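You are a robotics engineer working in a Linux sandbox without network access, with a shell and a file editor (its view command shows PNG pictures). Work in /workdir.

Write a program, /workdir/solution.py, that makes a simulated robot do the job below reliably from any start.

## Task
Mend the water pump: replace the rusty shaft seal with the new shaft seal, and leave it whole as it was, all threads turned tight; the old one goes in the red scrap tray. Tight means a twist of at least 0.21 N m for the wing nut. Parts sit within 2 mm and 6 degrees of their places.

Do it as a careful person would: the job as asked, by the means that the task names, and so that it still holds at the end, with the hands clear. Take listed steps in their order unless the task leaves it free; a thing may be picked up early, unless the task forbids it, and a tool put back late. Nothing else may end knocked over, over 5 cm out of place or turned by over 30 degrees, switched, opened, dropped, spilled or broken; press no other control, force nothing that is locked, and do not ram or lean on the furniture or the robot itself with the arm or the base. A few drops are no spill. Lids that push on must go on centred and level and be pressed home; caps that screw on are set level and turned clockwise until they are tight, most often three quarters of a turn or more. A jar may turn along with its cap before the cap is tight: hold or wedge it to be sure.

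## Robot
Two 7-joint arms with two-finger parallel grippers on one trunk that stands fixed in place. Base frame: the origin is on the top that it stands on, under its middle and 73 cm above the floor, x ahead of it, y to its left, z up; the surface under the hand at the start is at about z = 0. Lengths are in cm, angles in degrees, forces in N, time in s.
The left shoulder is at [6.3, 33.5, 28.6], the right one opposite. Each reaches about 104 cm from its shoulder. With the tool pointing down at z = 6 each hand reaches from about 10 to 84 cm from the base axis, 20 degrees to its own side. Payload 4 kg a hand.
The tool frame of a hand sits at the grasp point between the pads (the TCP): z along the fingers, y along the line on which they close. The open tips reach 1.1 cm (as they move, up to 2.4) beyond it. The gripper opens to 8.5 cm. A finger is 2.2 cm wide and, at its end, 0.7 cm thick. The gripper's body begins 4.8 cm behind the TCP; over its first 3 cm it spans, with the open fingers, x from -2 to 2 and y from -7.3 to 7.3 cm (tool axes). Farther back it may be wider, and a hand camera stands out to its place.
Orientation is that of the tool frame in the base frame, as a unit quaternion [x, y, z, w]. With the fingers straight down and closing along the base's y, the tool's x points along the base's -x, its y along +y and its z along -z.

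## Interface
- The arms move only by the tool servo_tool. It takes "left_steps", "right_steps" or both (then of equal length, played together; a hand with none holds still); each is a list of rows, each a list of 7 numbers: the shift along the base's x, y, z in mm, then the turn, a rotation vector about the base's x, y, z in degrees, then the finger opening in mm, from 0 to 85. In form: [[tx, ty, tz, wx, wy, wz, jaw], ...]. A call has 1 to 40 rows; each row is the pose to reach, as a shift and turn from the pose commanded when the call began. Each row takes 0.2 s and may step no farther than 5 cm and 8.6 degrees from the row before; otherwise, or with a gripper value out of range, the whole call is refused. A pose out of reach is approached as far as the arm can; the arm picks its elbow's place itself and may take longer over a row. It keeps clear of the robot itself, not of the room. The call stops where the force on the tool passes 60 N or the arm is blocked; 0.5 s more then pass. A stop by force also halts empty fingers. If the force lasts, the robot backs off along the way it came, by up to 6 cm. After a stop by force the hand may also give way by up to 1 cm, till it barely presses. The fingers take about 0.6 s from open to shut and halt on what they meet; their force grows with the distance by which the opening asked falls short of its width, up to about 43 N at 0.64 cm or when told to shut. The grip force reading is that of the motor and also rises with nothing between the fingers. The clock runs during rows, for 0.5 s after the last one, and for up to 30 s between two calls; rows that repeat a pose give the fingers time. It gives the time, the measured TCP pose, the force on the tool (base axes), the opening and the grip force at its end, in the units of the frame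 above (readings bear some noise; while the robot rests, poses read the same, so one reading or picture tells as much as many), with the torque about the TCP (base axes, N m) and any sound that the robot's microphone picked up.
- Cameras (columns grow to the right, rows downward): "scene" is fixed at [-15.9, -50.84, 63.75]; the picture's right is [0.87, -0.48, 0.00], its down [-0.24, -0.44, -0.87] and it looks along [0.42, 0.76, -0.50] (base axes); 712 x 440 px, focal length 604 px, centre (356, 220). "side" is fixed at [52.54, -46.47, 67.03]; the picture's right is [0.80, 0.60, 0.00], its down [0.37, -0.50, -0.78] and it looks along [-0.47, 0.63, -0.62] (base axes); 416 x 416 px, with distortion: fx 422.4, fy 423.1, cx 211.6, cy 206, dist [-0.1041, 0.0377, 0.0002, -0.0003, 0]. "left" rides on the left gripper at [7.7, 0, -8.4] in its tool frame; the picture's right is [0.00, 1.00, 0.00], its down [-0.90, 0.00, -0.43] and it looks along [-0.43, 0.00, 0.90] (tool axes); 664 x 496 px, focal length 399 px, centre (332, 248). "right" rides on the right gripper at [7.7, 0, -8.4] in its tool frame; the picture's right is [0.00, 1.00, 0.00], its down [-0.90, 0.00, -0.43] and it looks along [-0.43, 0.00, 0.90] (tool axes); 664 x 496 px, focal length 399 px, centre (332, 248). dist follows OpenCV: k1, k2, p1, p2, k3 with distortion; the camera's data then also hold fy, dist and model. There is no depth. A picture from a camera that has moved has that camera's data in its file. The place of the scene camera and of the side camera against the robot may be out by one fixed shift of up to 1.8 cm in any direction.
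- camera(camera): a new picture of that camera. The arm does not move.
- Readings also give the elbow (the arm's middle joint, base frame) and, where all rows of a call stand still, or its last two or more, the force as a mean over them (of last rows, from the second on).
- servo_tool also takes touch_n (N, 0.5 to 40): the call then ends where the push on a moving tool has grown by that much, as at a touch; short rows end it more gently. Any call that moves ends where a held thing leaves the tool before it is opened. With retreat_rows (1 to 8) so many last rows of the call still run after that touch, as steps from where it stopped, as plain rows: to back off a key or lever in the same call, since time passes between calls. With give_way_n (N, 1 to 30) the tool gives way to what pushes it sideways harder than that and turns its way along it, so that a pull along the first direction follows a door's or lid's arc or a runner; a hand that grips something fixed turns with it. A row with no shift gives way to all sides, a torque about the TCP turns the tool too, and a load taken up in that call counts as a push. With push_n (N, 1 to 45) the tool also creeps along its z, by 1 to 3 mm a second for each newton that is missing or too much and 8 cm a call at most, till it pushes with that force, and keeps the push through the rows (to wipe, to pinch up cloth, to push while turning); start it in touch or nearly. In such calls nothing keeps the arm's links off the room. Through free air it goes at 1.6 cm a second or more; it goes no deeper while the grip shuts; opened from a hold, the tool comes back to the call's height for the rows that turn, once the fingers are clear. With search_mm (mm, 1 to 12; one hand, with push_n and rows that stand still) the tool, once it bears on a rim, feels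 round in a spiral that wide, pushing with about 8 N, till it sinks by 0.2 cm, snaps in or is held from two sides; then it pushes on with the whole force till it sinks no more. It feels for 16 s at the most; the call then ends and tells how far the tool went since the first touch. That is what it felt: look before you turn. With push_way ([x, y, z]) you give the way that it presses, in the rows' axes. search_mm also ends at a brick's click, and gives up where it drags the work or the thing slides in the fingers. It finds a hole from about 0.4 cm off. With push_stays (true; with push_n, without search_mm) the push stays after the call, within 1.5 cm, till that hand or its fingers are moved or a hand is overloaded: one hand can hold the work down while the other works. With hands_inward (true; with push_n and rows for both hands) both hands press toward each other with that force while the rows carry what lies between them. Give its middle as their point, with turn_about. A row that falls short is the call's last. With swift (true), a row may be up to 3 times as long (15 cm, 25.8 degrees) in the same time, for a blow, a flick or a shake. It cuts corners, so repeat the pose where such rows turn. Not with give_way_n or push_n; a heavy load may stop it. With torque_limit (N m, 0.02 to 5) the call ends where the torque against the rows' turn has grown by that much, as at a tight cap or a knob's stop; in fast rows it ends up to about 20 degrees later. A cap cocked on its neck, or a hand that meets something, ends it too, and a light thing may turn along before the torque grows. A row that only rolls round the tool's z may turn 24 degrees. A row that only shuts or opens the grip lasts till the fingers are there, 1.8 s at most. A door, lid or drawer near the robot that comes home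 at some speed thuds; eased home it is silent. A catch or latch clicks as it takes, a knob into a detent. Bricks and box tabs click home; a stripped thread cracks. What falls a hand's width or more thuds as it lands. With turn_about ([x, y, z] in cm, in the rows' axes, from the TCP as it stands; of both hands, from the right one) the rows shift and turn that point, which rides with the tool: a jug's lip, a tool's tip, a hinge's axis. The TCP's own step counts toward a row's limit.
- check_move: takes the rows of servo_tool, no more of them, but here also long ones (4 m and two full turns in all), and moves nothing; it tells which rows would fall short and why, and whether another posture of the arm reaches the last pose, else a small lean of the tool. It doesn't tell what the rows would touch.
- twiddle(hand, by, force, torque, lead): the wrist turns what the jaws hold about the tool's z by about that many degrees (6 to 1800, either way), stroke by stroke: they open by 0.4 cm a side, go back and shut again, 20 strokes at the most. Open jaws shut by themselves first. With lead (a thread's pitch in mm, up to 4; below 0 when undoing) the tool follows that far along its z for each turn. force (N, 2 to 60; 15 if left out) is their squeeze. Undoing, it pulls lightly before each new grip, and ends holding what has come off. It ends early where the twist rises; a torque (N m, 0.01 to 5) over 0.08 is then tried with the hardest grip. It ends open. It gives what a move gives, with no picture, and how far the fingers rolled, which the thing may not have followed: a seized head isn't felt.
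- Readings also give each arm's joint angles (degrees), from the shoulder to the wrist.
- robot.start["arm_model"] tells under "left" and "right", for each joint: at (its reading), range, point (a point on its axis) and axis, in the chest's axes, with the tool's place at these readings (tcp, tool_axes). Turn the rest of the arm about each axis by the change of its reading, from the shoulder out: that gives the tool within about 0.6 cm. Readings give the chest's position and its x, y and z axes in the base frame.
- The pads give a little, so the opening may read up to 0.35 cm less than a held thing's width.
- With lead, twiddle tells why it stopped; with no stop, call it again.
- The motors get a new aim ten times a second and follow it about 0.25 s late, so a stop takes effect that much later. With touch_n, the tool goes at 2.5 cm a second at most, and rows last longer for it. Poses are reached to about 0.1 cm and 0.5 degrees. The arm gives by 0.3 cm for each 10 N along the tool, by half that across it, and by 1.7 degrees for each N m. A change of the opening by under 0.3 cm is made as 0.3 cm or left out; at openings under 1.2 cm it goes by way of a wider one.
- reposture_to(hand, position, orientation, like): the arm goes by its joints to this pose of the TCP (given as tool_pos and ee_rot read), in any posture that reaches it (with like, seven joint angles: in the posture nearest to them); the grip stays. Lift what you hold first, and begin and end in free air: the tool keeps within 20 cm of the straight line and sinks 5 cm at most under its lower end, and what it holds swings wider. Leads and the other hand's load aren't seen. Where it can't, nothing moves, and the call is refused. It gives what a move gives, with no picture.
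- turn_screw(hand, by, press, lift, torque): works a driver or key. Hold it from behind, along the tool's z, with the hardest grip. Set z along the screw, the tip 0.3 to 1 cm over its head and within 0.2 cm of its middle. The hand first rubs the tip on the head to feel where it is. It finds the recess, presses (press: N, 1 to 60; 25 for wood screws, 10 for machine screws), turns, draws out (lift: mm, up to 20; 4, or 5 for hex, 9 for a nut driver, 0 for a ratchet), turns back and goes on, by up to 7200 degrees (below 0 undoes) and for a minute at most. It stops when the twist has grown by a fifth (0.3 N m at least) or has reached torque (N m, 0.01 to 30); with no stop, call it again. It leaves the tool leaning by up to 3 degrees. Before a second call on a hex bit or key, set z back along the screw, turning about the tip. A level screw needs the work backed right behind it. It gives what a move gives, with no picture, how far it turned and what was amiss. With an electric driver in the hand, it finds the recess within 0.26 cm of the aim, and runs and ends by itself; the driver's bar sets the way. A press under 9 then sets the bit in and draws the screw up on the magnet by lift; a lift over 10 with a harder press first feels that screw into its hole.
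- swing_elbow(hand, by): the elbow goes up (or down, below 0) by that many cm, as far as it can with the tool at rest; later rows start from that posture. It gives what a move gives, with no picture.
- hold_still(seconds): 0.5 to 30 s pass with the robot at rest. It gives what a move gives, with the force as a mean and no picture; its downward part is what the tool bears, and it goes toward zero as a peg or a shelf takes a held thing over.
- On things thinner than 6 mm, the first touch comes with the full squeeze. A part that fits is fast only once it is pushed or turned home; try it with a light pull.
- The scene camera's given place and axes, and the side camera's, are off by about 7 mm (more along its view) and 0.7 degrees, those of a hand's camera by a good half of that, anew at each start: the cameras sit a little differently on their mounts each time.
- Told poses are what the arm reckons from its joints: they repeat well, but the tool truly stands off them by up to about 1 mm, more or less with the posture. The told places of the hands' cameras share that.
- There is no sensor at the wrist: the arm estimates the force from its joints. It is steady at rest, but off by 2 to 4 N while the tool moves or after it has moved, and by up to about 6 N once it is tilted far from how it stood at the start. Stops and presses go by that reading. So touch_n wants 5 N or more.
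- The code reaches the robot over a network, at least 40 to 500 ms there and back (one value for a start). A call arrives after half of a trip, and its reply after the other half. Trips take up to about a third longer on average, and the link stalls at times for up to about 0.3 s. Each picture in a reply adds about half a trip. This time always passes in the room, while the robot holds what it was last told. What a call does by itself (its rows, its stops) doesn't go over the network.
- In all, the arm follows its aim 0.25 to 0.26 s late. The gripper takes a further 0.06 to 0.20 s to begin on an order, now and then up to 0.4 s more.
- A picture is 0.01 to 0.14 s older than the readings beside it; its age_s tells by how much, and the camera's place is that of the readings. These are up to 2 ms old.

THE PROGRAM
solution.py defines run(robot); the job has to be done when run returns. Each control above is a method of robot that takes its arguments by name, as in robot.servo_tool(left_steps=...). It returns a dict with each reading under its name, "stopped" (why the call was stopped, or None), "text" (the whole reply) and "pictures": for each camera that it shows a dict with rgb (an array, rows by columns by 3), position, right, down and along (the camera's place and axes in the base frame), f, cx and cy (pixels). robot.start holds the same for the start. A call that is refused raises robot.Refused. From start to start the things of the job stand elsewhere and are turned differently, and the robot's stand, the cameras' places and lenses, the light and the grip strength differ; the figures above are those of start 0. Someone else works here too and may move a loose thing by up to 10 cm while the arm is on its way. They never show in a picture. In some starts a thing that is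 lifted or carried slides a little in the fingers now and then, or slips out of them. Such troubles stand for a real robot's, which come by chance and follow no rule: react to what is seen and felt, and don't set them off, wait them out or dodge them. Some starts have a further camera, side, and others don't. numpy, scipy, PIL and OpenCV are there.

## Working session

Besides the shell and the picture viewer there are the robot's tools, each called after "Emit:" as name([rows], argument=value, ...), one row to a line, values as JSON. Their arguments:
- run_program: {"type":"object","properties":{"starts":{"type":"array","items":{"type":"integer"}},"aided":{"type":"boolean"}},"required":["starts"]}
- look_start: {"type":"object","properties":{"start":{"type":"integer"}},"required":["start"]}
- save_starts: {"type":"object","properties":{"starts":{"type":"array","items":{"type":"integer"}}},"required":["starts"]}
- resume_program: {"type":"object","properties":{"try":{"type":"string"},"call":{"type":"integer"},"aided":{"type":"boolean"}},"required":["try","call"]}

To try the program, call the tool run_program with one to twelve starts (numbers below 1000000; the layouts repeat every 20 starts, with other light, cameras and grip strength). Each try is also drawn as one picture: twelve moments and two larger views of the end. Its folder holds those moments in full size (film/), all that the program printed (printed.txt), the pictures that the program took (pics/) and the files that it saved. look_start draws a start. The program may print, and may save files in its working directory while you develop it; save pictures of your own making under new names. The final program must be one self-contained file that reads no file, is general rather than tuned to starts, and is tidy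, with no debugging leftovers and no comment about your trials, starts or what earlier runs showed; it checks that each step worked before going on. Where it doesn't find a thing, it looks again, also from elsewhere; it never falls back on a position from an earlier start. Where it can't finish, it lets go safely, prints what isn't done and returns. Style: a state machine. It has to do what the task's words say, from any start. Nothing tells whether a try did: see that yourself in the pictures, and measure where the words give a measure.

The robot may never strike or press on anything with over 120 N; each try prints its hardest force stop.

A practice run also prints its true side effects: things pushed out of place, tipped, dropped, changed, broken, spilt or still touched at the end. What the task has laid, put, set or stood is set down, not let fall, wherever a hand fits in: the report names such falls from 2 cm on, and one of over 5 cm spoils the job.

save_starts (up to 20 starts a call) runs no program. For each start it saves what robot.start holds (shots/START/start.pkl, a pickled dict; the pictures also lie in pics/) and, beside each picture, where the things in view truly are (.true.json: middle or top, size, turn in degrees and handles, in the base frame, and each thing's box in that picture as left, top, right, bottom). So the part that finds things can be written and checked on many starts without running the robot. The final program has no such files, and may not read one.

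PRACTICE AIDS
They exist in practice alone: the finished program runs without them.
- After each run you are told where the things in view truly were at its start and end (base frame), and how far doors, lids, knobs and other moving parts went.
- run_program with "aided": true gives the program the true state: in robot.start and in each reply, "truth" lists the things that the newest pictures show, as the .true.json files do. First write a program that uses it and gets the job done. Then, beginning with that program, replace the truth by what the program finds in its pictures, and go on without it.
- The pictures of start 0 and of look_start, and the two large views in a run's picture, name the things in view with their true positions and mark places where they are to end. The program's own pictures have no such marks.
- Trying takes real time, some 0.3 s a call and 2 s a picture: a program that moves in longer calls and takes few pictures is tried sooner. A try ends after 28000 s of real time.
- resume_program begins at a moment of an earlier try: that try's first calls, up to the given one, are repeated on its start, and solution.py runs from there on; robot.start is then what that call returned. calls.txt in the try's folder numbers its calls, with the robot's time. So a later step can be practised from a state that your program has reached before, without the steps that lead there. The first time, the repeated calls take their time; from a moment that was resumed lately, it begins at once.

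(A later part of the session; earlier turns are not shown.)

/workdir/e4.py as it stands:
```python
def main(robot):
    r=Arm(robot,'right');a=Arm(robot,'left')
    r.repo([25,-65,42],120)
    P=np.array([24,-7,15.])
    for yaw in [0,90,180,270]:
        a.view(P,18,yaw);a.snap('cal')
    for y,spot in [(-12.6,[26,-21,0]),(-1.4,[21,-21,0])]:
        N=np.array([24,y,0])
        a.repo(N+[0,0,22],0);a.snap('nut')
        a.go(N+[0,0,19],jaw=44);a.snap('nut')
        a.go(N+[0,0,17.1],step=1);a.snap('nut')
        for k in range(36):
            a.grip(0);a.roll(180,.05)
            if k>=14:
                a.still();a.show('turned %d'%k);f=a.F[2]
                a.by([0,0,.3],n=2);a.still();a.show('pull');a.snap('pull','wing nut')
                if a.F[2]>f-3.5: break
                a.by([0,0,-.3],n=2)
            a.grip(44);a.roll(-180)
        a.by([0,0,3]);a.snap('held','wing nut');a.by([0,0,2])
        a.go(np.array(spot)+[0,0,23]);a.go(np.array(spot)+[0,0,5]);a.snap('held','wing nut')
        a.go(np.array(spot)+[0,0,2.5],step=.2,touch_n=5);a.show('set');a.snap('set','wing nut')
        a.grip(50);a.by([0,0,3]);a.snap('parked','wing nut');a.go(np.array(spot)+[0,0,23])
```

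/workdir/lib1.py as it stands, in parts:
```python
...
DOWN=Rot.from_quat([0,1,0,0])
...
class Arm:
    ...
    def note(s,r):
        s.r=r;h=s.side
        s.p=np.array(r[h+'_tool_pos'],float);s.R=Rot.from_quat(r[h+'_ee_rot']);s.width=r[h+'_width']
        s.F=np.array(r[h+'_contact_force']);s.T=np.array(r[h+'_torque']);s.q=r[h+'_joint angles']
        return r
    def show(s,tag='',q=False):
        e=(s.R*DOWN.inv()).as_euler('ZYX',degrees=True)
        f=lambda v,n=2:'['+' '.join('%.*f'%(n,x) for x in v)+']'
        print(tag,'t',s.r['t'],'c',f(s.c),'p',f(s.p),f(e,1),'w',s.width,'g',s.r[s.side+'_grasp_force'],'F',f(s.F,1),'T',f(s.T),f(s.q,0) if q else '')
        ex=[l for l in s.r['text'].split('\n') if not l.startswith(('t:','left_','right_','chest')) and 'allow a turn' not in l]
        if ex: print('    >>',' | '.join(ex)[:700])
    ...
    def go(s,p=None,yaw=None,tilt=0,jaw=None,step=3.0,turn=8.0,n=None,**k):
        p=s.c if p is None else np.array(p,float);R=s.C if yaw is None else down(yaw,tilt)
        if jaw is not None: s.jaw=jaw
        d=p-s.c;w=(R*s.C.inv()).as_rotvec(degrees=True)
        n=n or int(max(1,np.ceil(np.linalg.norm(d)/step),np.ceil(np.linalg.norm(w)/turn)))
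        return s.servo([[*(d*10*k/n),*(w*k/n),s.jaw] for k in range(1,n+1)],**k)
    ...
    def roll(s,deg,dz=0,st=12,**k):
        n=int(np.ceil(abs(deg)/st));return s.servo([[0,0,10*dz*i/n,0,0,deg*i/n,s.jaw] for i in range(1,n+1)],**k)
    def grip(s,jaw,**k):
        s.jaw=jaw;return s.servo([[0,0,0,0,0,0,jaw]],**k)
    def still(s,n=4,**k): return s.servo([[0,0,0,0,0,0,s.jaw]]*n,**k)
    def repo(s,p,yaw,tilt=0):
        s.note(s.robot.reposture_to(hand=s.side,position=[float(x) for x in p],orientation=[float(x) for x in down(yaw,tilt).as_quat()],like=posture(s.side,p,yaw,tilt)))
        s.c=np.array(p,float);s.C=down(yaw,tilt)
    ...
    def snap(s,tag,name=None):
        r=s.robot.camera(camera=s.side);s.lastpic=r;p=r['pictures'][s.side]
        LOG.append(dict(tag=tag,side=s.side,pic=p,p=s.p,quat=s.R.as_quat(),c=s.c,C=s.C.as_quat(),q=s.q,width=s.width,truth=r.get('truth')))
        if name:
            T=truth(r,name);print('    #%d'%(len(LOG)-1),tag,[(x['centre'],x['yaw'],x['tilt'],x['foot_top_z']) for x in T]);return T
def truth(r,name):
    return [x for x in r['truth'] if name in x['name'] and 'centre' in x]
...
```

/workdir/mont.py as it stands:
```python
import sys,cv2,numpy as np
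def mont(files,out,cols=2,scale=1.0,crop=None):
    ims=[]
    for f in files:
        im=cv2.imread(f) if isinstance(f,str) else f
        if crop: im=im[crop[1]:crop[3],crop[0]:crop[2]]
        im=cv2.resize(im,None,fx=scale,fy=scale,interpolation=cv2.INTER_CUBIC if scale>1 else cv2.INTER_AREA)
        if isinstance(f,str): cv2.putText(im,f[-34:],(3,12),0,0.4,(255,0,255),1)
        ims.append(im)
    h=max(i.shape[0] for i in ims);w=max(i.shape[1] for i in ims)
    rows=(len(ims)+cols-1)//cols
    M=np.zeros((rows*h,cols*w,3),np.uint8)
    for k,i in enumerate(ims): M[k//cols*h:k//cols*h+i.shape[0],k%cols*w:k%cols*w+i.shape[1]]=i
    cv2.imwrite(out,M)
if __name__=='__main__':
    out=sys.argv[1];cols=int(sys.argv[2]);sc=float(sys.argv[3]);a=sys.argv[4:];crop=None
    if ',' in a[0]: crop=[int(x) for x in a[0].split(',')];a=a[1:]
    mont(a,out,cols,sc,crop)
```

```bash
cd /workdir; d=$(ls -d runs/* | tail -1); echo $d; grep . $d/printed.txt | grep -v "^\[{" | head -90;  grep "^\[{" $d/printed.txt | tr '{' '\n' | cut -d, -f1-7 | sort -u
```

```text
runs/008_start0
    #0 above [([22.8, -7.0, 13.4], -90.0, 0, [10.4, 16.4])]
at t 399.6 c [24.00 -7.00 17.00] p [24.04 -7.00 17.01] [90.2 -0.0 0.2] w 5.53 g 0.1 F [-1.1 0.8 -1.0] T [0.00 -0.21 0.32] 
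grip t 403.2 c [24.00 -7.00 17.00] p [23.98 -6.97 17.01] [90.2 0.2 0.0] w 3.4 g 43.0 F [-1.1 0.4 -0.3] T [0.15 -0.11 0.22] 
    #2 grip [([22.8, -7.0, 13.4], -90.0, 0, [10.4, 16.4])]
lift t 406.1 c [24.00 -7.00 17.40] p [23.99 -6.94 17.29] [90.1 0.2 -0.1] w 3.4 g 42.8 F [-1.0 0.7 -3.9] T [0.05 -0.20 0.09] 
lift t 408.7 c [24.00 -7.00 17.80] p [23.98 -6.94 17.68] [90.1 0.2 -0.1] w 3.4 g 43.0 F [-1.1 0.7 -3.7] T [0.02 -0.21 -0.01] 
lift t 411.3 c [24.00 -7.00 18.20] p [23.99 -6.93 18.10] [90.1 0.2 -0.1] w 3.4 g 42.0 F [-1.3 1.3 -4.2] T [0.00 -0.43 -0.01] 
lift t 413.9 c [24.00 -7.00 18.60] p [23.98 -6.97 18.53] [90.1 0.2 -0.1] w 3.4 g 42.3 F [-1.4 1.2 -3.8] T [0.11 -0.30 -0.08] 
up t 418.1 c [24.00 -7.00 23.60] p [24.00 -6.97 23.58] [90.1 0.2 -0.1] w 3.4 g 42.5 F [-1.7 -0.4 -5.1] T [-0.01 -0.27 0.10] 
    #3 up [([22.8, -7.0, 20.0], -90.0, 0, [16.9, 23.0])]
set t 426.6 c [22.02 -31.02 6.95] p [22.02 -31.02 6.95] [90.1 0.0 0.0] w 3.4 g 42.0 F [0.6 -1.1 -2.6] T [0.08 -0.04 0.30] 
    >> stopped in row 9 (left hand): the force on the tool changed by as much as was asked; the commanded pose now lies on the row's line, as far along as the tool got
    #4 set [([20.8, -31.0, 3.0], -91.0, 0, [0.0, 6.0])]
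    #5 parked [([20.8, -31.0, 3.0], -91.0, 0, [0.0, 6.0])]
    #9 view [([24.0, -7.0, 13.2], -90.0, 0, [12.2, 14.1])]
    #11 above [([24.0, -7.0, 13.2], -90.0, 0, [12.2, 14.1])]
at t 467.4 c [24.00 -7.00 15.50] p [23.97 -6.98 15.49] [89.8 -0.0 -0.2] w 3.95 g 0.1 F [-0.9 0.1 -1.3] T [0.03 -0.21 0.23] 
grip t 470.3 c [24.00 -7.00 15.50] p [23.97 -6.98 15.49] [89.8 -0.0 -0.2] w 2.2 g 43.3 F [-1.4 0.3 -0.7] T [-0.07 -0.31 0.22] 
    #13 grip [([24.0, -7.0, 13.2], -90.0, 0, [12.2, 14.1])]
lift t 473.2 c [24.00 -7.00 15.90] p [24.00 -6.98 15.84] [89.8 -0.0 -0.2] w 2.2 g 42.8 F [-1.1 0.5 -3.0] T [-0.03 -0.08 0.07] 
lift t 475.8 c [24.00 -7.00 16.30] p [23.99 -6.98 16.32] [89.8 -0.0 -0.2] w 2.2 g 43.4 F [-1.1 0.3 -3.1] T [0.10 -0.21 0.06] 
lift t 478.4 c [24.00 -7.00 16.70] p [24.00 -6.98 16.71] [89.8 -0.0 -0.2] w 2.2 g 42.7 F [-0.7 -0.3 -3.0] T [0.22 -0.10 -0.21] 
lift t 481.1 c [24.00 -7.00 17.10] p [23.99 -6.98 17.11] [89.8 -0.0 -0.2] w 2.2 g 42.3 F [-1.4 0.1 -2.5] T [0.09 -0.38 -0.17] 
up t 484.0 c [24.00 -7.00 19.10] p [23.96 -6.99 19.10] [89.8 -0.0 -0.2] w 2.2 g 43.5 F [-2.4 1.7 -2.8] T [-0.09 -0.38 -0.06] 
    #14 up [([24.0, -7.0, 16.7], -90.0, 0, [15.8, 17.7])]
set t 489.8 c [12.00 -19.00 2.30] p [11.93 -19.00 21.15] [89.8 -0.0 -0.2] w 2.2 g 42.6 F [-0.3 -0.9 -2.7] T [0.31 0.07 0.46] 
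    >> left hand out of reach, approached as far as the arm can: row 3 (row 3: the arm would meet the other arm; short by 0.5 cm and 0.0 degrees)
    #15 set [([11.9, -19.0, 18.8], -90.0, 0, [17.8, 19.8])]
    #16 parked [([11.4, -18.6, 1.0], -90.0, 0, [0.0, 1.9])]
    #20 view [([28.1, 5.7, 0.8], -69.0, 0, [0.0, 1.5]), ([24.0, -7.0, 11.5], -90.0, 0, [10.7, 12.2])]
    #22 above [([24.0, -7.0, 11.5], -90.0, 0, [10.7, 12.2])]
at t 532.1 c [24.00 -7.00 13.30] p [24.00 -6.97 13.26] [90.0 0.0 0.0] w 4.52 g 0.1 F [-1.5 0.1 -1.2] T [0.04 -0.30 0.15] 
grip t 535.2 c [24.00 -7.00 13.30] p [24.00 -6.97 13.27] [90.0 0.0 0.0] w 2.6 g 43.7 F [-1.7 -0.2 -0.6] T [0.08 -0.32 0.13] 
    #24 grip [([24.0, -7.0, 11.5], -90.0, 0, [10.7, 12.2])]
lift t 538.1 c [24.00 -7.00 13.70] p [23.98 -6.99 13.69] [90.0 0.0 0.0] w 2.6 g 42.6 F [-1.6 -0.1 -2.2] T [0.14 -0.31 -0.05] 
lift t 540.8 c [24.00 -7.00 14.10] p [23.99 -6.98 14.03] [90.0 0.0 0.0] w 2.6 g 42.5 F [-1.9 -0.2 -2.1] T [0.05 -0.40 -0.15] 
lift t 543.4 c [24.00 -7.00 14.50] p [23.98 -6.97 14.44] [90.0 0.0 0.0] w 2.6 g 42.7 F [-0.7 -0.5 -2.6] T [0.32 -0.16 -0.24] 
lift t 546.0 c [24.00 -7.00 14.90] p [23.99 -6.98 14.91] [90.0 0.0 0.0] w 2.6 g 43.1 F [-1.0 -0.5 -3.1] T [0.16 -0.26 -0.20] 
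up t 549.4 c [24.00 -7.00 17.90] p [23.99 -6.99 17.91] [90.0 0.0 0.0] w 2.6 g 43.0 F [-1.2 1.0 -1.5] T [0.02 -0.11 0.02] 
    #25 up [([24.0, -7.0, 16.1], -90.0, 0, [15.3, 16.8])]
set t 557.9 c [14.04 5.99 2.57] p [14.04 5.99 2.57] [90.0 0.0 0.0] w 2.6 g 43.0 F [-1.9 0.7 -0.4] T [0.08 -0.31 0.24] 
    >> stopped in row 10 (left hand): the force on the tool changed by as much as was asked; the commanded pose now lies on the row's line, as far along as the tool got
    #26 set [([14.0, 6.0, 0.8], -90.0, 0, [0.0, 1.5])]
    #27 parked [([14.0, 5.9, 0.8], -90.0, 0, [0.0, 1.5])]
    #31 view [([28.1, 5.7, 0.8], -69.0, 0, [0.0, 1.5]), ([14.0, 5.9, 0.8], -90.0, 0, [0.0, 1.5])]
'name': 'brass impeller', 'centre': [11.4, -18.6, 1.0], 'size': [5.8, 5.8, 1.9]
'name': 'brass impeller', 'centre': [24.0, -7.0, 13.2], 'size': [5.8, 5.8, 1.9]
'name': 'leaflet', 'centre': [42.8, 6.3, 13.3], 'size': [42.0, 19.3, 26.5]
'name': 'new shaft seal', 'centre': [28.1, 5.7, 0.8], 'size': [2.6, 2.6, 1.5]
'name': 'pump cover', 'centre': [20.8, -31.0, 3.0], 'size': [12.9, 10.8, 6.0]
'name': 'red scrap tray', 'centre': [23.8, 16.3, 1.5], 'size': [13.0, 10.0, 3.0]
'name': 'red scrap tray', 'top': [23.8, 16.3, 0.4], 'size': [12.0, 9.0], 'yaw': 98.0}
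'name': 'rusty shaft seal', 'centre': [14.0, 5.9, 0.8], 'size': [2.6, 2.6, 1.5]
'name': 'rusty shaft seal', 'centre': [24.0, -7.0, 11.5], 'size': [2.6, 2.6, 1.5]
'name': 'wing nut', 'centre': [20.9, -21.0, 1.0], 'size': [3.2, 1.5, 1.9]
'name': 'wing nut', 'centre': [26.0, -21.0, 1.0], 'size': [3.2, 1.5, 1.9]
[
```

```bash
cd /workdir && cat > lv.py <<'E'
import sys,pickle,cv2,numpy as np
from mont import mont
d=sys.argv[1];cols=int(sys.argv[2]);sc=float(sys.argv[3]);crop=[int(x) for x in sys.argv[4].split(',')]
L=pickle.load(open(d+'/log.pkl','rb'));ims=[]
for i in sys.argv[5:]:
    e=L[int(i)];im=e['pic']['rgb'][crop[1]:crop[3],crop[0]:crop[2],::-1]
    im=cv2.resize(im,None,fx=sc,fy=sc,interpolation=cv2.INTER_CUBIC if sc>1 else cv2.INTER_AREA)
    cv2.putText(im,i+' '+str(e['tag']),(3,14),0,.5,(255,0,255),1);ims.append(im)
mont(ims,'v/a.png',cols)
E
python3 lv.py runs/008_start0 4 1.5 172,120,492,380 6 7 8 10 17 18 19 21 28 29 30 32; cp v/a.png v/b.png; python3 lv.py runs/008_start0 4 1 132,150,532,496 0 1 3 5 13 14 16 23 24 25 26 27
```

```text
(no output)
```

View /workdir/v/b.png

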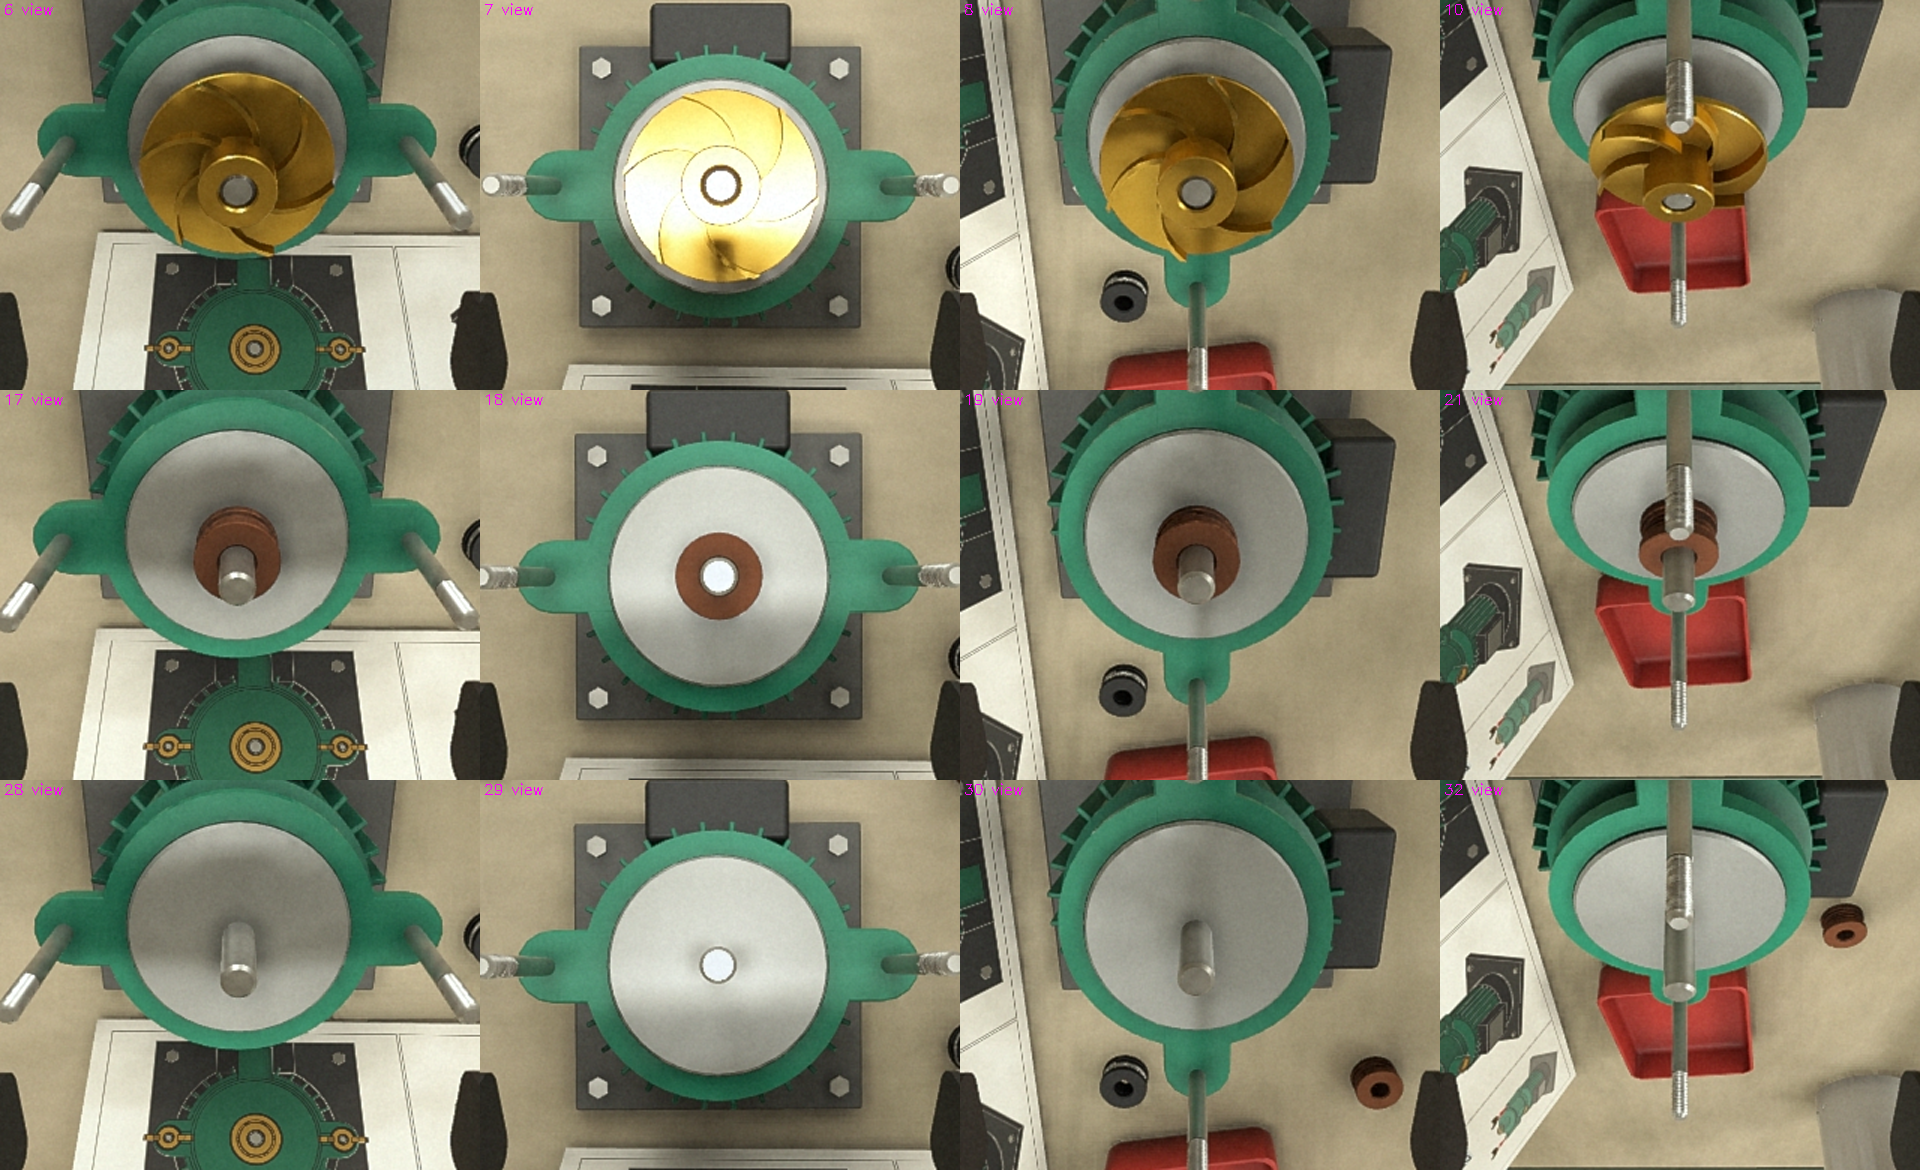

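View /workdir/v/a.png

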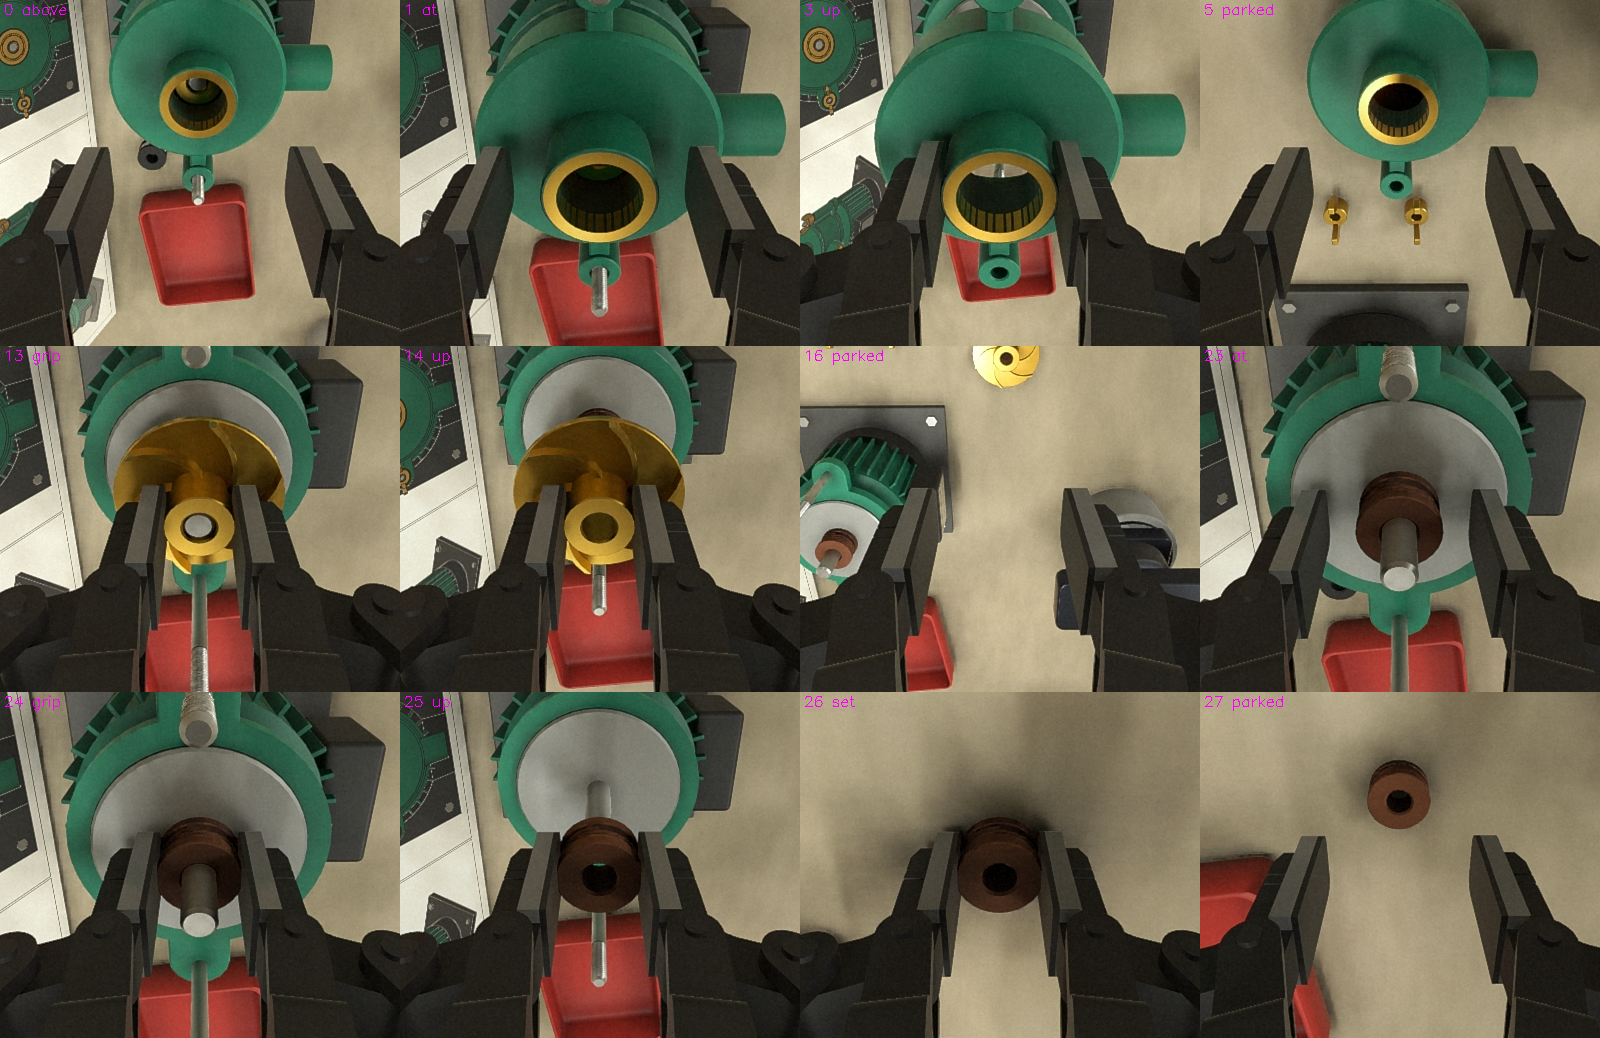

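```bash
cd /workdir && cat > e6.py <<'E'
def main(robot):
    a=Arm(robot,'left')
    def nut(tag):
        a.snap(tag);T=[x for x in truth(a.lastpic,'wing nut') if x['centre'][2]>10]
        print('    ',tag,[(x['centre'],x['yaw'],x['tilt'],x['foot_top_z']) for x in T])
    N=np.array([24,-12.6,0])
    a.repo([26,-21,23],180);a.go([26,-21,6],jaw=48);a.go([26,-21,3.0],step=1);a.grip(0);a.show();a.go([26,-21,23]);a.go(N+[0,0,23]);a.go(N+[0,0,19.3]);nut('above')
    for off in [(.1,0),(.16,0),(0,.12),(0,.2)]:
        a.go(N+[*off,19.3]);a.go(N+[*off,17.3],step=.15,touch_n=6);a.show(str(off));nut('in');a.go([*a.c[:2],19.3],step=.5)
    a.go(N+[.25,0,19.3]);a.go(N+[.25,0,18.8]);a.still(3,push_n=8,search_mm=4);a.show('search');nut('search');a.go([*a.c[:2],19.3],step=.5)
    a.go(N+[0,0,19.3],180);a.go(N+[0,0,17.3],step=.15,touch_n=6);a.show('0');nut('in')
    a.grip(44);nut('free');a.go(N+[0,0,17.65],180)
    for k in range(11):
        a.grip(0);a.roll(-180,-.1 if k<3 else -.05);a.show('turned %d'%k);a.grip(44);a.roll(180,.05 if k<3 else 0);nut('')
    a.go(yaw=180);a.grip(0);a.roll(-120);a.still(6);a.show('-120')
    for k in range(30):
        a.roll(-5);a.still(6);print(-125-5*k,a.T,a.F,a.width,(a.R*DOWN.inv()).as_euler('ZYX',degrees=True)[0].round(1),[l for l in a.r['text'].split('\n') if 'sound' in l or 'heard' in l])
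        if k%4==3: nut('')
E
cat lib1.py e6.py > solution.py
```

```text
(no output)
```

Emit:
resume_program(try="runs/007_start0", call=169, aided=true)

```text
start 0: the program ran to its end; ended at 648 s after 161 calls; force stops 0; side effects: pu nut1 is still touched; picture: runs/009_start0/film.png
truly, at the start (base frame, cm): new shaft seal middle [28.1, 5.7, 0.8], turned -69.0 degrees; brass impeller middle [24.0, -7.0, 13.2], turned -90.0 degrees; pump cover middle [22.8, -7.0, 13.4], turned -90.0 degrees; wing nut middle [24.0, -1.4, 15.0], turned -90.0 degrees; wing nut middle [24.0, -12.6, 15.0], turned -90.0 degrees; red scrap tray top [23.8, 16.3, 0.4], turned 98.0 degrees; leaflet middle [42.8, 6.3, 13.3], turned -91.0 degrees; red scrap tray middle [23.8, 16.3, 1.5], turned 98.0 degrees
truly, at the end (base frame, cm): new shaft seal middle [28.1, 5.7, 0.8], turned -69.0 degrees; brass impeller middle [24.0, -7.0, 13.2], turned -90.0 degrees; pump cover middle [22.8, -7.0, 13.4], turned -90.0 degrees; wing nut middle [20.9, -21.0, 1.0], turned 91.0 degrees; wing nut middle [24.0, -12.6, 15.0], turned 71.0 degrees; red scrap tray top [23.8, 16.3, 0.4], turned 98.0 degrees; leaflet middle [42.8, 6.3, 13.3], turned -91.0 degrees; red scrap tray middle [23.8, 16.3, 1.5], turned 98.0 degrees
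 []
-240 [ 0.32 -0.12 -0.22] [-0.1 -2.3 -1.2] 2.96 -60.3 []
      [([24.0, -12.6, 15.0], 58.0, 0, [14.1, 16.0])]
-245 [ 0.6  -0.19 -0.26] [-0.4 -1.4 -0.8] 2.75 -65.5 []
-250 [ 0.46 -0.22  0.09] [-1.7  1.1 -1.2] 1.41 -69.9 []
-255 [ 0.39 -0.46  0.18] [-2.8  2.1  0. ] 1.41 -74.8 []
-260 [ 0.17 -0.38  0.24] [-2.6  2.3 -0.6] 1.41 -79.4 []
      [([24.0, -12.6, 15.0], 80.0, 0, [14.1, 16.0])]
-265 [0.27 0.01 0.19] [-1.   3.6 -0.7] 1.41 -84.7 []
-270 [ 0.35 -0.22  0.17] [-0.4  2.3 -1.1] 1.41 -89.4 []
```

```bash
cd /workdir; d=$(ls -d runs/* | tail -1); echo $d; grep . $d/printed.txt | sed 's/; the commanded pose now.*//' | head -100
```

```text
runs/009_start0
 t 397.0 c [26.00 -21.00 3.00] p [26.01 -21.00 2.98] [-180.0 0.0 -0.1] w 3.19 g 42.8 F [-1.2 0.2 0.4] T [0.05 -0.10 0.27] 
     above [([24.0, -12.5, 17.3], 91.0, 0, [16.3, 18.3])]
(0.1, 0) t 406.4 c [24.02 -12.62 17.66] p [24.02 -12.62 17.66] [-180.0 0.0 -0.1] w 3.19 g 42.4 F [-1.0 -0.6 -0.3] T [0.19 -0.19 0.20] 
    >> stopped in row 14 (left hand): the force on the tool changed by as much as was asked
     in [([24.0, -12.6, 15.7], 91.0, 0, [14.7, 16.6])]
(0.16, 0) t 411.4 c [24.19 -12.60 18.69] p [24.19 -12.60 18.69] [-180.0 0.0 -0.1] w 3.19 g 42.4 F [-2.3 0.8 0.5] T [0.01 -0.19 0.08] 
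    >> stopped in row 8 (left hand): the force on the tool changed by as much as was asked
     in [([24.1, -12.6, 16.7], 91.0, 0, [15.7, 17.6])]
(0, 0.12) t 417.4 c [24.01 -12.60 17.69] p [24.01 -12.60 17.69] [-180.0 0.0 0.1] w 3.19 g 41.9 F [-2.8 -2.2 0.0] T [0.01 -0.29 0.37] 
    >> stopped in row 14 (left hand): the force on the tool changed by as much as was asked
     in [([24.0, -12.6, 15.7], 91.0, 0, [14.7, 16.6])]
(0, 0.2) t 422.3 c [24.06 -12.32 18.79] p [24.06 -12.32 18.79] [-180.0 0.0 -0.1] w 3.19 g 42.9 F [-1.2 0.4 0.6] T [0.22 -0.17 0.23] 
    >> stopped in row 7 (left hand): the force on the tool changed by as much as was asked
     in [([24.0, -12.3, 16.8], 91.0, 0, [15.8, 17.7])]
search t 429.9 c [24.04 -12.62 17.69] p [24.04 -12.62 17.69] [179.9 -0.2 0.1] w 3.19 g 42.9 F [-1.8 -0.2 0.0] T [0.15 -0.28 0.31] 
    >> the left tool went since the first touch: [-0.13, 0.0, -1.0] | stopped in row 3 (left hand): it sank and bears again, or is held from two sides; the commanded pose is now the measured one
     search [([24.0, -12.6, 15.7], 91.0, 0, [14.7, 16.6])]
0 t 436.3 c [24.04 -12.61 17.70] p [24.04 -12.61 17.70] [179.9 -0.2 0.1] w 3.19 g 43.1 F [-2.2 0.2 -0.2] T [0.16 -0.46 0.18] 
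    >> stopped in row 14 (left hand): the force on the tool changed by as much as was asked
     in [([24.0, -12.6, 15.7], 91.0, 0, [14.7, 16.6])]
     free [([24.0, -12.6, 15.7], 91.0, 0, [14.7, 16.6])]
turned 0 t 444.4 c [24.00 -12.60 17.55] p [24.06 -12.59 17.55] [0.2 0.1 -0.2] w 3.19 g 42.9 F [2.2 -0.7 -1.5] T [0.17 0.04 0.02] 
      [([24.0, -12.6, 15.6], -89.0, 0, [14.7, 16.6])]
turned 1 t 454.6 c [24.00 -12.60 17.50] p [24.06 -12.61 17.58] [-0.0 0.2 -0.1] w 3.19 g 42.6 F [1.8 -0.9 1.6] T [-0.05 -0.28 0.07] 
      [([24.0, -12.6, 15.6], 91.0, 0, [14.6, 16.5])]
turned 2 t 465.1 c [24.00 -12.60 17.45] p [24.10 -12.61 17.47] [0.1 0.0 0.0] w 3.19 g 42.8 F [0.2 -1.1 -1.0] T [-0.08 -0.29 0.04] 
      [([24.0, -12.6, 15.5], -89.0, 0, [14.6, 16.5])]
turned 3 t 475.6 c [24.00 -12.60 17.45] p [24.03 -12.61 17.46] [0.1 0.0 -0.1] w 3.19 g 42.8 F [0.6 -1.3 -0.2] T [0.12 -0.14 0.11] 
      [([24.0, -12.6, 15.5], 91.0, 0, [14.5, 16.4])]
turned 4 t 485.8 c [24.00 -12.60 17.40] p [24.03 -12.60 17.44] [-0.0 0.2 -0.2] w 3.19 g 42.7 F [1.4 -2.7 -1.7] T [0.18 -0.19 0.15] 
      [([24.0, -12.6, 15.4], -90.0, 0, [14.5, 16.4])]
turned 5 t 496.0 c [24.00 -12.60 17.35] p [24.04 -12.61 17.39] [-0.0 0.2 -0.1] w 3.15 g 42.7 F [1.0 -0.5 -1.8] T [-0.34 -0.30 0.15] 
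      [([24.0, -12.6, 15.4], 90.0, 0, [14.4, 16.3])]
turned 6 t 506.3 c [24.00 -12.60 17.30] p [24.09 -12.62 17.31] [0.1 0.0 -0.2] w 3.15 g 42.7 F [2.2 -0.1 -1.1] T [-0.03 -0.08 0.14] 
      [([24.0, -12.6, 15.3], -90.0, 0, [14.4, 16.3])]
turned 7 t 516.5 c [24.00 -12.60 17.25] p [24.06 -12.61 17.28] [0.1 0.3 -0.2] w 3.15 g 43.1 F [2.0 -1.3 -1.6] T [0.07 -0.06 0.03] 
      [([24.0, -12.6, 15.3], 90.0, 0, [14.3, 16.2])]
turned 8 t 526.8 c [24.00 -12.60 17.20] p [24.07 -12.59 17.21] [-0.0 0.1 -0.3] w 3.19 g 42.6 F [0.9 0.1 -2.1] T [0.00 -0.39 -0.01] 
      [([24.0, -12.6, 15.2], -91.0, 0, [14.2, 16.1])]
turned 9 t 537.2 c [24.00 -12.60 17.15] p [24.08 -12.61 17.19] [0.1 0.1 -0.1] w 3.19 g 43.2 F [2.1 -0.6 -0.7] T [-0.05 -0.25 0.10] 
      [([24.0, -12.6, 15.1], 90.0, 0, [14.2, 16.1])]
turned 10 t 547.8 c [24.00 -12.60 17.10] p [24.04 -12.61 17.14] [0.1 0.3 -0.1] w 3.19 g 42.8 F [1.2 -1.2 -0.6] T [0.09 -0.02 0.28] 
      [([24.0, -12.6, 15.1], -91.0, 0, [14.1, 16.0])]
-120 t 560.3 c [24.00 -12.60 17.10] p [24.03 -12.57 17.12] [60.3 0.4 -0.2] w 3.19 g 42.8 F [1.3 -1.5 -1.6] T [0.20 -0.23 0.16] 
-125 [ 0.14 -0.16  0.3 ] [ 0.6 -1.4 -2.1] 3.19 55.2 []
-130 [ 0.04 -0.14  0.25] [ 1.1 -1.5 -1.6] 3.19 50.2 []
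-135 [-0.06 -0.39  0.02] [-0.1 -1.3 -0.8] 3.19 45.0 []
-140 [ 0.07 -0.1   0.24] [ 1.8 -1.8 -1. ] 3.19 40.4 []
      [([24.0, -12.6, 15.1], 129.0, 0, [14.1, 16.0])]
-145 [ 0.06 -0.17  0.13] [ 1.5 -1.4 -1.3] 3.19 35.3 []
-150 [-0.05 -0.17  0.15] [ 2.  -1.1 -0.4] 3.19 30.4 []
-155 [0.19 0.03 0.22] [ 3.1 -1.3  0.1] 3.19 25.4 []
-160 [-0.06  0.11  0.12] [ 3.7 -1.3 -0.6] 3.19 20.3 []
      [([24.0, -12.6, 15.1], 109.0, 0, [14.1, 16.0])]
-165 [-0.06 -0.04  0.05] [ 2.4 -1.3 -0.2] 3.19 15.2 []
-170 [-0.12 -0.18  0.05] [ 1.7 -1.1 -0.4] 3.19 10.1 []
-175 [-0.27 -0.23  0.11] [ 1.3 -0.7  0.2] 3.19 5.4 []
-180 [ 0.14 -0.11  0.07] [ 1.9 -1.6  0.4] 3.19 0.2 []
      [([24.0, -12.6, 15.1], 89.0, 0, [14.1, 16.0])]
-185 [ 0.14 -0.31  0.03] [ 1.7 -1.4  0.5] 3.19 -4.7 []
-190 [-0.08 -0.24  0.21] [ 2.  -2.4  0. ] 3.19 -10.0 []
-195 [ 0.15 -0.24  0.24] [ 1.5 -2.  -1.1] 3.19 -14.5 []
-200 [-0.28 -0.19  0.26] [ 1.6  0.7 -0.1] 3.19 -19.6 []
      [([24.0, -12.6, 15.0], 70.0, 0, [14.1, 16.0])]
-205 [ 0.12 -0.23  0.33] [ 2.3 -1.  -2.1] 3.15 -24.5 []
-210 [ 0.15 -0.48  0.19] [ 0.9 -1.8 -1.6] 3.19 -29.5 []
-215 [ 0.31 -0.28 -0.07] [-1.6  1.4 -0.9] 3.19 -34.7 []
-220 [ 0.32 -0.45  0.01] [ 0.  -0.8 -0.8] 3.19 -39.8 []
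      [([24.0, -12.6, 15.0], 57.0, 0, [14.1, 16.0])]
-225 [ 0.53 -0.37 -0.06] [ 0.2 -1.3 -1.3] 3.19 -45.0 []
-230 [ 0.32 -0.24 -0.12] [-0.3 -1.2 -0.6] 3.15 -49.9 []
-235 [-0.03 -0.04 -0.09] [-1.1 -1.6 -2.1] 3.08 -55.2 []
-240 [ 0.32 -0.12 -0.22] [-0.1 -2.3 -1.2] 2.96 -60.3 []
      [([24.0, -12.6, 15.0], 58.0, 0, [14.1, 16.0])]
-245 [ 0.6  -0.19 -0.26] [-0.4 -1.4 -0.8] 2.75 -65.5 []
-250 [ 0.46 -0.22  0.09] [-1.7  1.1 -1.2] 1.41 -69.9 []
-255 [ 0.39 -0.46  0.18] [-2.8  2.1  0. ] 1.41 -74.8 []
-260 [ 0.17 -0.38  0.24] [-2.6  2.3 -0.6] 1.41 -79.4 []
      [([24.0, -12.6, 15.0], 80.0, 0, [14.1, 16.0])]
-265 [0.27 0.01 0.19] [-1.   3.6 -0.7] 1.41 -84.7 []
-270 [ 0.35 -0.22  0.17] [-0.4  2.3 -1.1] 1.41 -89.4 []
```

```bash
cd /workdir && awk '$2>545 && $2<561' runs/009_start0/calls.txt; head -2 runs/009_start0/calls.txt; cat > e7.py <<'E'
def main(robot):
    a=Arm(robot,'left')
    def nut(tag):
        a.snap(tag);T=[x for x in truth(a.lastpic,'wing nut') if x['centre'][2]>10]
        print('    ',tag,[(x['centre'],x['yaw'],x['tilt'],x['foot_top_z']) for x in T])
    def meas(tag,n=3):
        T=[];G=[]
        for i in range(n):
            a.note(robot.hold_still(seconds=.5));T.append(a.T[2]);G.append(a.r['left_grasp_force'])
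        print(tag,np.array(T),'%.2f'%np.mean(T),np.array(G),a.width,a.F,(a.R*DOWN.inv()).as_euler('ZYX',degrees=True)[0].round(1))
    N=np.array([24,-12.6,0]);a.jaw=44
    a.go(N+[0,0,17.45],270);a.grip(12);a.show();meas('0',8);nut('')
    a.roll(-260,st=8,torque_limit=.2);a.show('lim');meas('lim',8);nut('')
    a.roll(15);meas('back');nut('')
    for k in range(16):
        a.roll(-2);ex=[l for l in a.r['text'].split('\n') if not l.startswith(('t:','left','right','chest'))];meas(str(ex))
        if k%4==3: nut('')
    a.roll(12);a.grip(44);nut('')
    a.grip(12)
    for k in range(26):
        a.roll(2);meas('undo',2)
    nut('')
E
cat lib1.py e7.py > solution.py
```

```text
256 547.8 s servo_tool
257 549.1 s servo_tool
258 552.8 s servo_tool
259 553.0 s camera
260 554.1 s servo_tool
261 555.7 s servo_tool
262 558.4 s servo_tool
263 560.3 s servo_tool
1 8.4 s reposture_to
2 11.0 s reposture_to
```

Emit:
resume_program(try="runs/009_start0", call=258, aided=true)

```text
start 0: the program ran to its end; ended at 753 s after 177 calls; force stops 0; side effects: pu nut1 is still touched; picture: runs/010_start0/film.png
truly, at the start (base frame, cm): new shaft seal middle [28.1, 5.7, 0.8], turned -69.0 degrees; brass impeller middle [24.0, -7.0, 13.2], turned -90.0 degrees; pump cover middle [22.8, -7.0, 13.4], turned -90.0 degrees; wing nut middle [24.0, -1.4, 15.0], turned -90.0 degrees; wing nut middle [24.0, -12.6, 15.0], turned -90.0 degrees; red scrap tray top [23.8, 16.3, 0.4], turned 98.0 degrees; leaflet middle [42.8, 6.3, 13.3], turned -91.0 degrees; red scrap tray middle [23.8, 16.3, 1.5], turned 98.0 degrees
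truly, at the end (base frame, cm): new shaft seal middle [28.1, 5.7, 0.8], turned -69.0 degrees; brass impeller middle [24.0, -7.0, 13.2], turned -90.0 degrees; pump cover middle [22.8, -7.0, 13.4], turned -90.0 degrees; wing nut middle [20.9, -21.0, 1.0], turned 91.0 degrees; wing nut middle [24.0, -12.6, 15.1], turned -91.0 degrees; red scrap tray top [23.8, 16.3, 0.4], turned 98.0 degrees; leaflet middle [42.8, 6.3, 13.3], turned -91.0 degrees; red scrap tray middle [23.8, 16.3, 1.5], turned 98.0 degrees
.23 [-1.3  1.9 -2.2] -82.7
undo [0.11 0.12] 0.11 [1.5 0.9] 1.27 [-1.1  2.2 -2.2] -80.7
undo [0.1  0.09] 0.10 [1.5 0.9] 1.23 [-1.4  1.8 -1.2] -78.8
undo [0.21 0.23] 0.22 [1.1 1.3] 1.23 [-1.8  1.8 -1.5] -76.9
undo [0.22 0.22] 0.22 [1.1 0.9] 1.27 [-1.   1.7 -1.1] -74.6
undo [0.23 0.24] 0.23 [1.8 1.4] 1.27 [-1.   0.9 -0.9] -72.9
undo [0.14 0.13] 0.14 [1. 1.] 1.27 [-2.   0.9 -0.9] -71.0
undo [0.05 0.05] 0.05 [1.8 0.6] 1.27 [-1.2  1.  -1.7] -68.8
      [([24.0, -12.6, 15.1], -91.0, 0, [14.2, 16.1])]
```

```bash
cd /workdir; d=$(ls -d runs/* | tail -1); echo $d; grep . $d/printed.txt | sed 's/  */ /g' | head -100
```

```text
runs/010_start0
 t 561.8 c [24.00 -12.60 17.45] p [24.01 -12.57 17.54] [-90.2 0.1 0.1] w 1.23 g 0.6 F [0.1 -0.2 1.6] T [0.10 -0.23 -0.08] 
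0 [-0.06 -0.07 -0.08 -0.08 -0.07 -0.07 -0.08 -0.07] -0.07 [0. 0.2 0.3 0.2 0.2 0.1 0.3 0.4] 1.23 [ 0.2 -0.2 1.9] -90.2
 [([24.0, -12.6, 15.1], -90.0, 0, [14.2, 16.1])]
lim t 573.7 c [24.04 -12.60 17.51] p [24.04 -12.60 17.51] [-115.8 0.4 -0.0] w 1.23 g 0.9 F [-1.5 0.8 -0.5] T [-0.15 -0.34 0.08] 
 >> stopped in row 4 (left hand): the torque grew by the amount asked; the commanded pose is now the measured one
lim [0.07 0.09 0.08 0.09 0.07 0.08 0.08 0.09] 0.08 [0.6 0.2 0.8 0.2 0.3 0.1 0.5 0.3] 1.23 [-1.6 1.4 -0.8] -115.8
 [([24.0, -12.6, 15.1], -96.0, 0, [14.1, 16.0])]
back [0.06 0.07 0.06] 0.06 [0. 0. 0.] 1.2 [ 0.2 0.8 -2.3] -100.5
 [([24.0, -12.6, 15.1], -96.0, 0, [14.1, 16.0])]
[] [0.17 0.18 0.17] 0.17 [0. 0. 0.] 1.2 [-0.2 0.9 -2.3] -102.8
[] [0. 0.02 0.02] 0.01 [0.1 0.1 0. ] 1.2 [ 0.3 0.8 -2.5] -104.7
[] [0.06 0.06 0.05] 0.06 [0.1 0. 0.1] 1.2 [ 0.4 0.1 -2. ] -106.7
[] [0.06 0.07 0.07] 0.07 [0. 0.1 0.1] 1.2 [ 0.8 -0.1 -1.8] -108.6
 [([24.0, -12.6, 15.1], -96.0, 0, [14.1, 16.0])]
[] [0. 0. 0.] 0.00 [0.1 0.1 0.1] 1.2 [ 1.1 0.2 -1.5] -110.7
[] [0.12 0.12 0.12] 0.12 [0. 0.1 0.1] 1.2 [ 0.7 0.2 -1.8] -112.7
[] [0.09 0.09 0.08] 0.09 [0.1 0.1 0.1] 1.2 [ 0.8 0.7 -1.9] -114.7
[] [ 0. -0.01 -0.02] -0.01 [0.1 0. 0.1] 1.2 [ 1.2 0.2 -1.8] -116.5
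 [([24.0, -12.6, 15.1], -96.0, 0, [14.1, 16.0])]
[] [0.14 0.15 0.15] 0.15 [0.7 0.2 1.2] 1.23 [ 0.7 0. -2.3] -118.8
[] [0.07 0.08 0.07] 0.07 [1.1 0.7 1.1] 1.23 [-0.1 0.1 -2.6] -120.6
[] [0.12 0.12 0.13] 0.12 [0.6 0.8 0.5] 1.23 [-0.3 0.1 -3. ] -122.4
[] [0.19 0.19 0.19] 0.19 [1.2 0.9 0.7] 1.27 [ 0.1 0.5 -2.4] -124.7
 [([24.0, -12.6, 15.1], -103.0, 0, [14.1, 16.0])]
[] [0.01 0.01 0.01] 0.01 [1. 1.4 1.7] 1.27 [ 0.1 1.1 -2.3] -126.4
[] [0. 0. 0.] 0.00 [1.5 1.4 1. ] 1.27 [ 0.4 1.4 -2.2] -128.6
[] [0.1 0.1 0.1] 0.10 [1.7 1.1 1.1] 1.27 [ 0.3 1.3 -2. ] -130.8
[] [0.14 0.12 0.13] 0.13 [0.9 0.9 1.5] 1.27 [ 0.8 1.1 -2.4] -132.7
 [([24.0, -12.6, 15.1], -111.0, 0, [14.1, 16.0])]
 [([24.0, -12.6, 15.1], -111.0, 0, [14.1, 16.0])]
undo [-0.03 -0.03] -0.03 [0. 0.1] 1.2 [-0.4 0.6 -1.3] -118.9
undo [-0.01 -0.02] -0.01 [0.1 0. ] 1.2 [-0.2 0.3 -1.9] -116.6
undo [-0.06 -0.07] -0.07 [0. 0.] 1.2 [-0.1 0.2 -1.4] -114.7
undo [0.12 0.11] 0.11 [0.1 0. ] 1.2 [ 0.1 -0.7 -1. ] -112.8
undo [0.1 0.1] 0.10 [0.1 0.1] 1.2 [-0.3 -0.8 -1.4] -111.0
undo [0.08 0.07] 0.08 [0.3 0. ] 1.2 [-0.8 0.1 -1.3] -108.7
undo [0.09 0.09] 0.09 [0.1 0.1] 1.2 [-0.8 -0.7 -1. ] -106.7
undo [0.05 0.05] 0.05 [0. 0.1] 1.2 [-0.3 -0.1 -0.4] -104.7
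undo [0.18 0.18] 0.18 [0.1 0. ] 1.2 [-0.6 -0.1 -0.3] -102.8
undo [0.08 0.07] 0.08 [0.1 0. ] 1.2 [-1.2 -0.6 0. ] -100.5
undo [0.14 0.14] 0.14 [0.1 0.2] 1.2 [-0.9 -1. -0.3] -98.8
undo [0.1 0.09] 0.10 [0.1 0.1] 1.2 [-1.4 -0.8 0. ] -96.9
undo [0.04 0.03] 0.04 [0.1 0.2] 1.23 [-1.2 -0.4 1.2] -94.6
undo [0.07 0.07] 0.07 [0.1 0.1] 1.23 [-0.7 0.2 -0.3] -92.8
undo [0.19 0.19] 0.19 [0.1 0.1] 1.2 [-1.3 0. -1.1] -91.0
undo [0.25 0.26] 0.26 [0.4 0.3] 1.23 [-1.7 0.7 -1.2] -88.9
undo [0.11 0.12] 0.11 [1.8 1.3] 1.23 [-1.1 0.5 -1.3] -86.6
undo [0.14 0.14] 0.14 [0.7 0.9] 1.23 [-1.3 1.2 -1.5] -84.6
undo [0.15 0.14] 0.15 [1.3 1. ] 1.23 [-1.3 1.9 -2.2] -82.7
undo [0.11 0.12] 0.11 [1.5 0.9] 1.27 [-1.1 2.2 -2.2] -80.7
undo [0.1 0.09] 0.10 [1.5 0.9] 1.23 [-1.4 1.8 -1.2] -78.8
undo [0.21 0.23] 0.22 [1.1 1.3] 1.23 [-1.8 1.8 -1.5] -76.9
undo [0.22 0.22] 0.22 [1.1 0.9] 1.27 [-1. 1.7 -1.1] -74.6
undo [0.23 0.24] 0.23 [1.8 1.4] 1.27 [-1. 0.9 -0.9] -72.9
undo [0.14 0.13] 0.14 [1. 1.] 1.27 [-2. 0.9 -0.9] -71.0
undo [0.05 0.05] 0.05 [1.8 0.6] 1.27 [-1.2 1. -1.7] -68.8
 [([24.0, -12.6, 15.1], -91.0, 0, [14.2, 16.1])]
```

```bash
cd /workdir && cat > e7.py <<'E'
def main(robot):
    a=Arm(robot,'left')
    def nut(tag):
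        a.snap(tag);T=[x for x in truth(a.lastpic,'wing nut') if x['centre'][2]>10]
        print('    ',tag,[(x['centre'],x['yaw'],x['tilt'],x['foot_top_z']) for x in T])
    def meas(tag):
        ex=[l for l in a.r['text'].split('\n') if not l.startswith(('t:','left','right','chest'))]
        print(tag,(a.C*DOWN.inv()).as_euler('ZYX',degrees=True)[0].round(1),a.T[2],a.r['left_grasp_force'],a.width,a.F,*ex)
    N=np.array([24,-12.6,0]);a.jaw=44
    a.go(N+[0,0,17.45],270);a.grip(12)
    a.roll(-222);meas('');nut('')
    for k in range(12):
        a.roll(-2);meas('')
        if a.r['left_grasp_force']>14: break
    nut('')
    a.roll(44);meas('free');nut('')
    for k in range(12):
        a.roll(2);meas('undo')
    nut('')
    a.roll(-60);meas('');nut('')
    for k in range(16):
        a.roll(-3);meas('')
        if k%4==3: nut('')
E
cat lib1.py e7.py > solution.py
```

```text
(no output)
```

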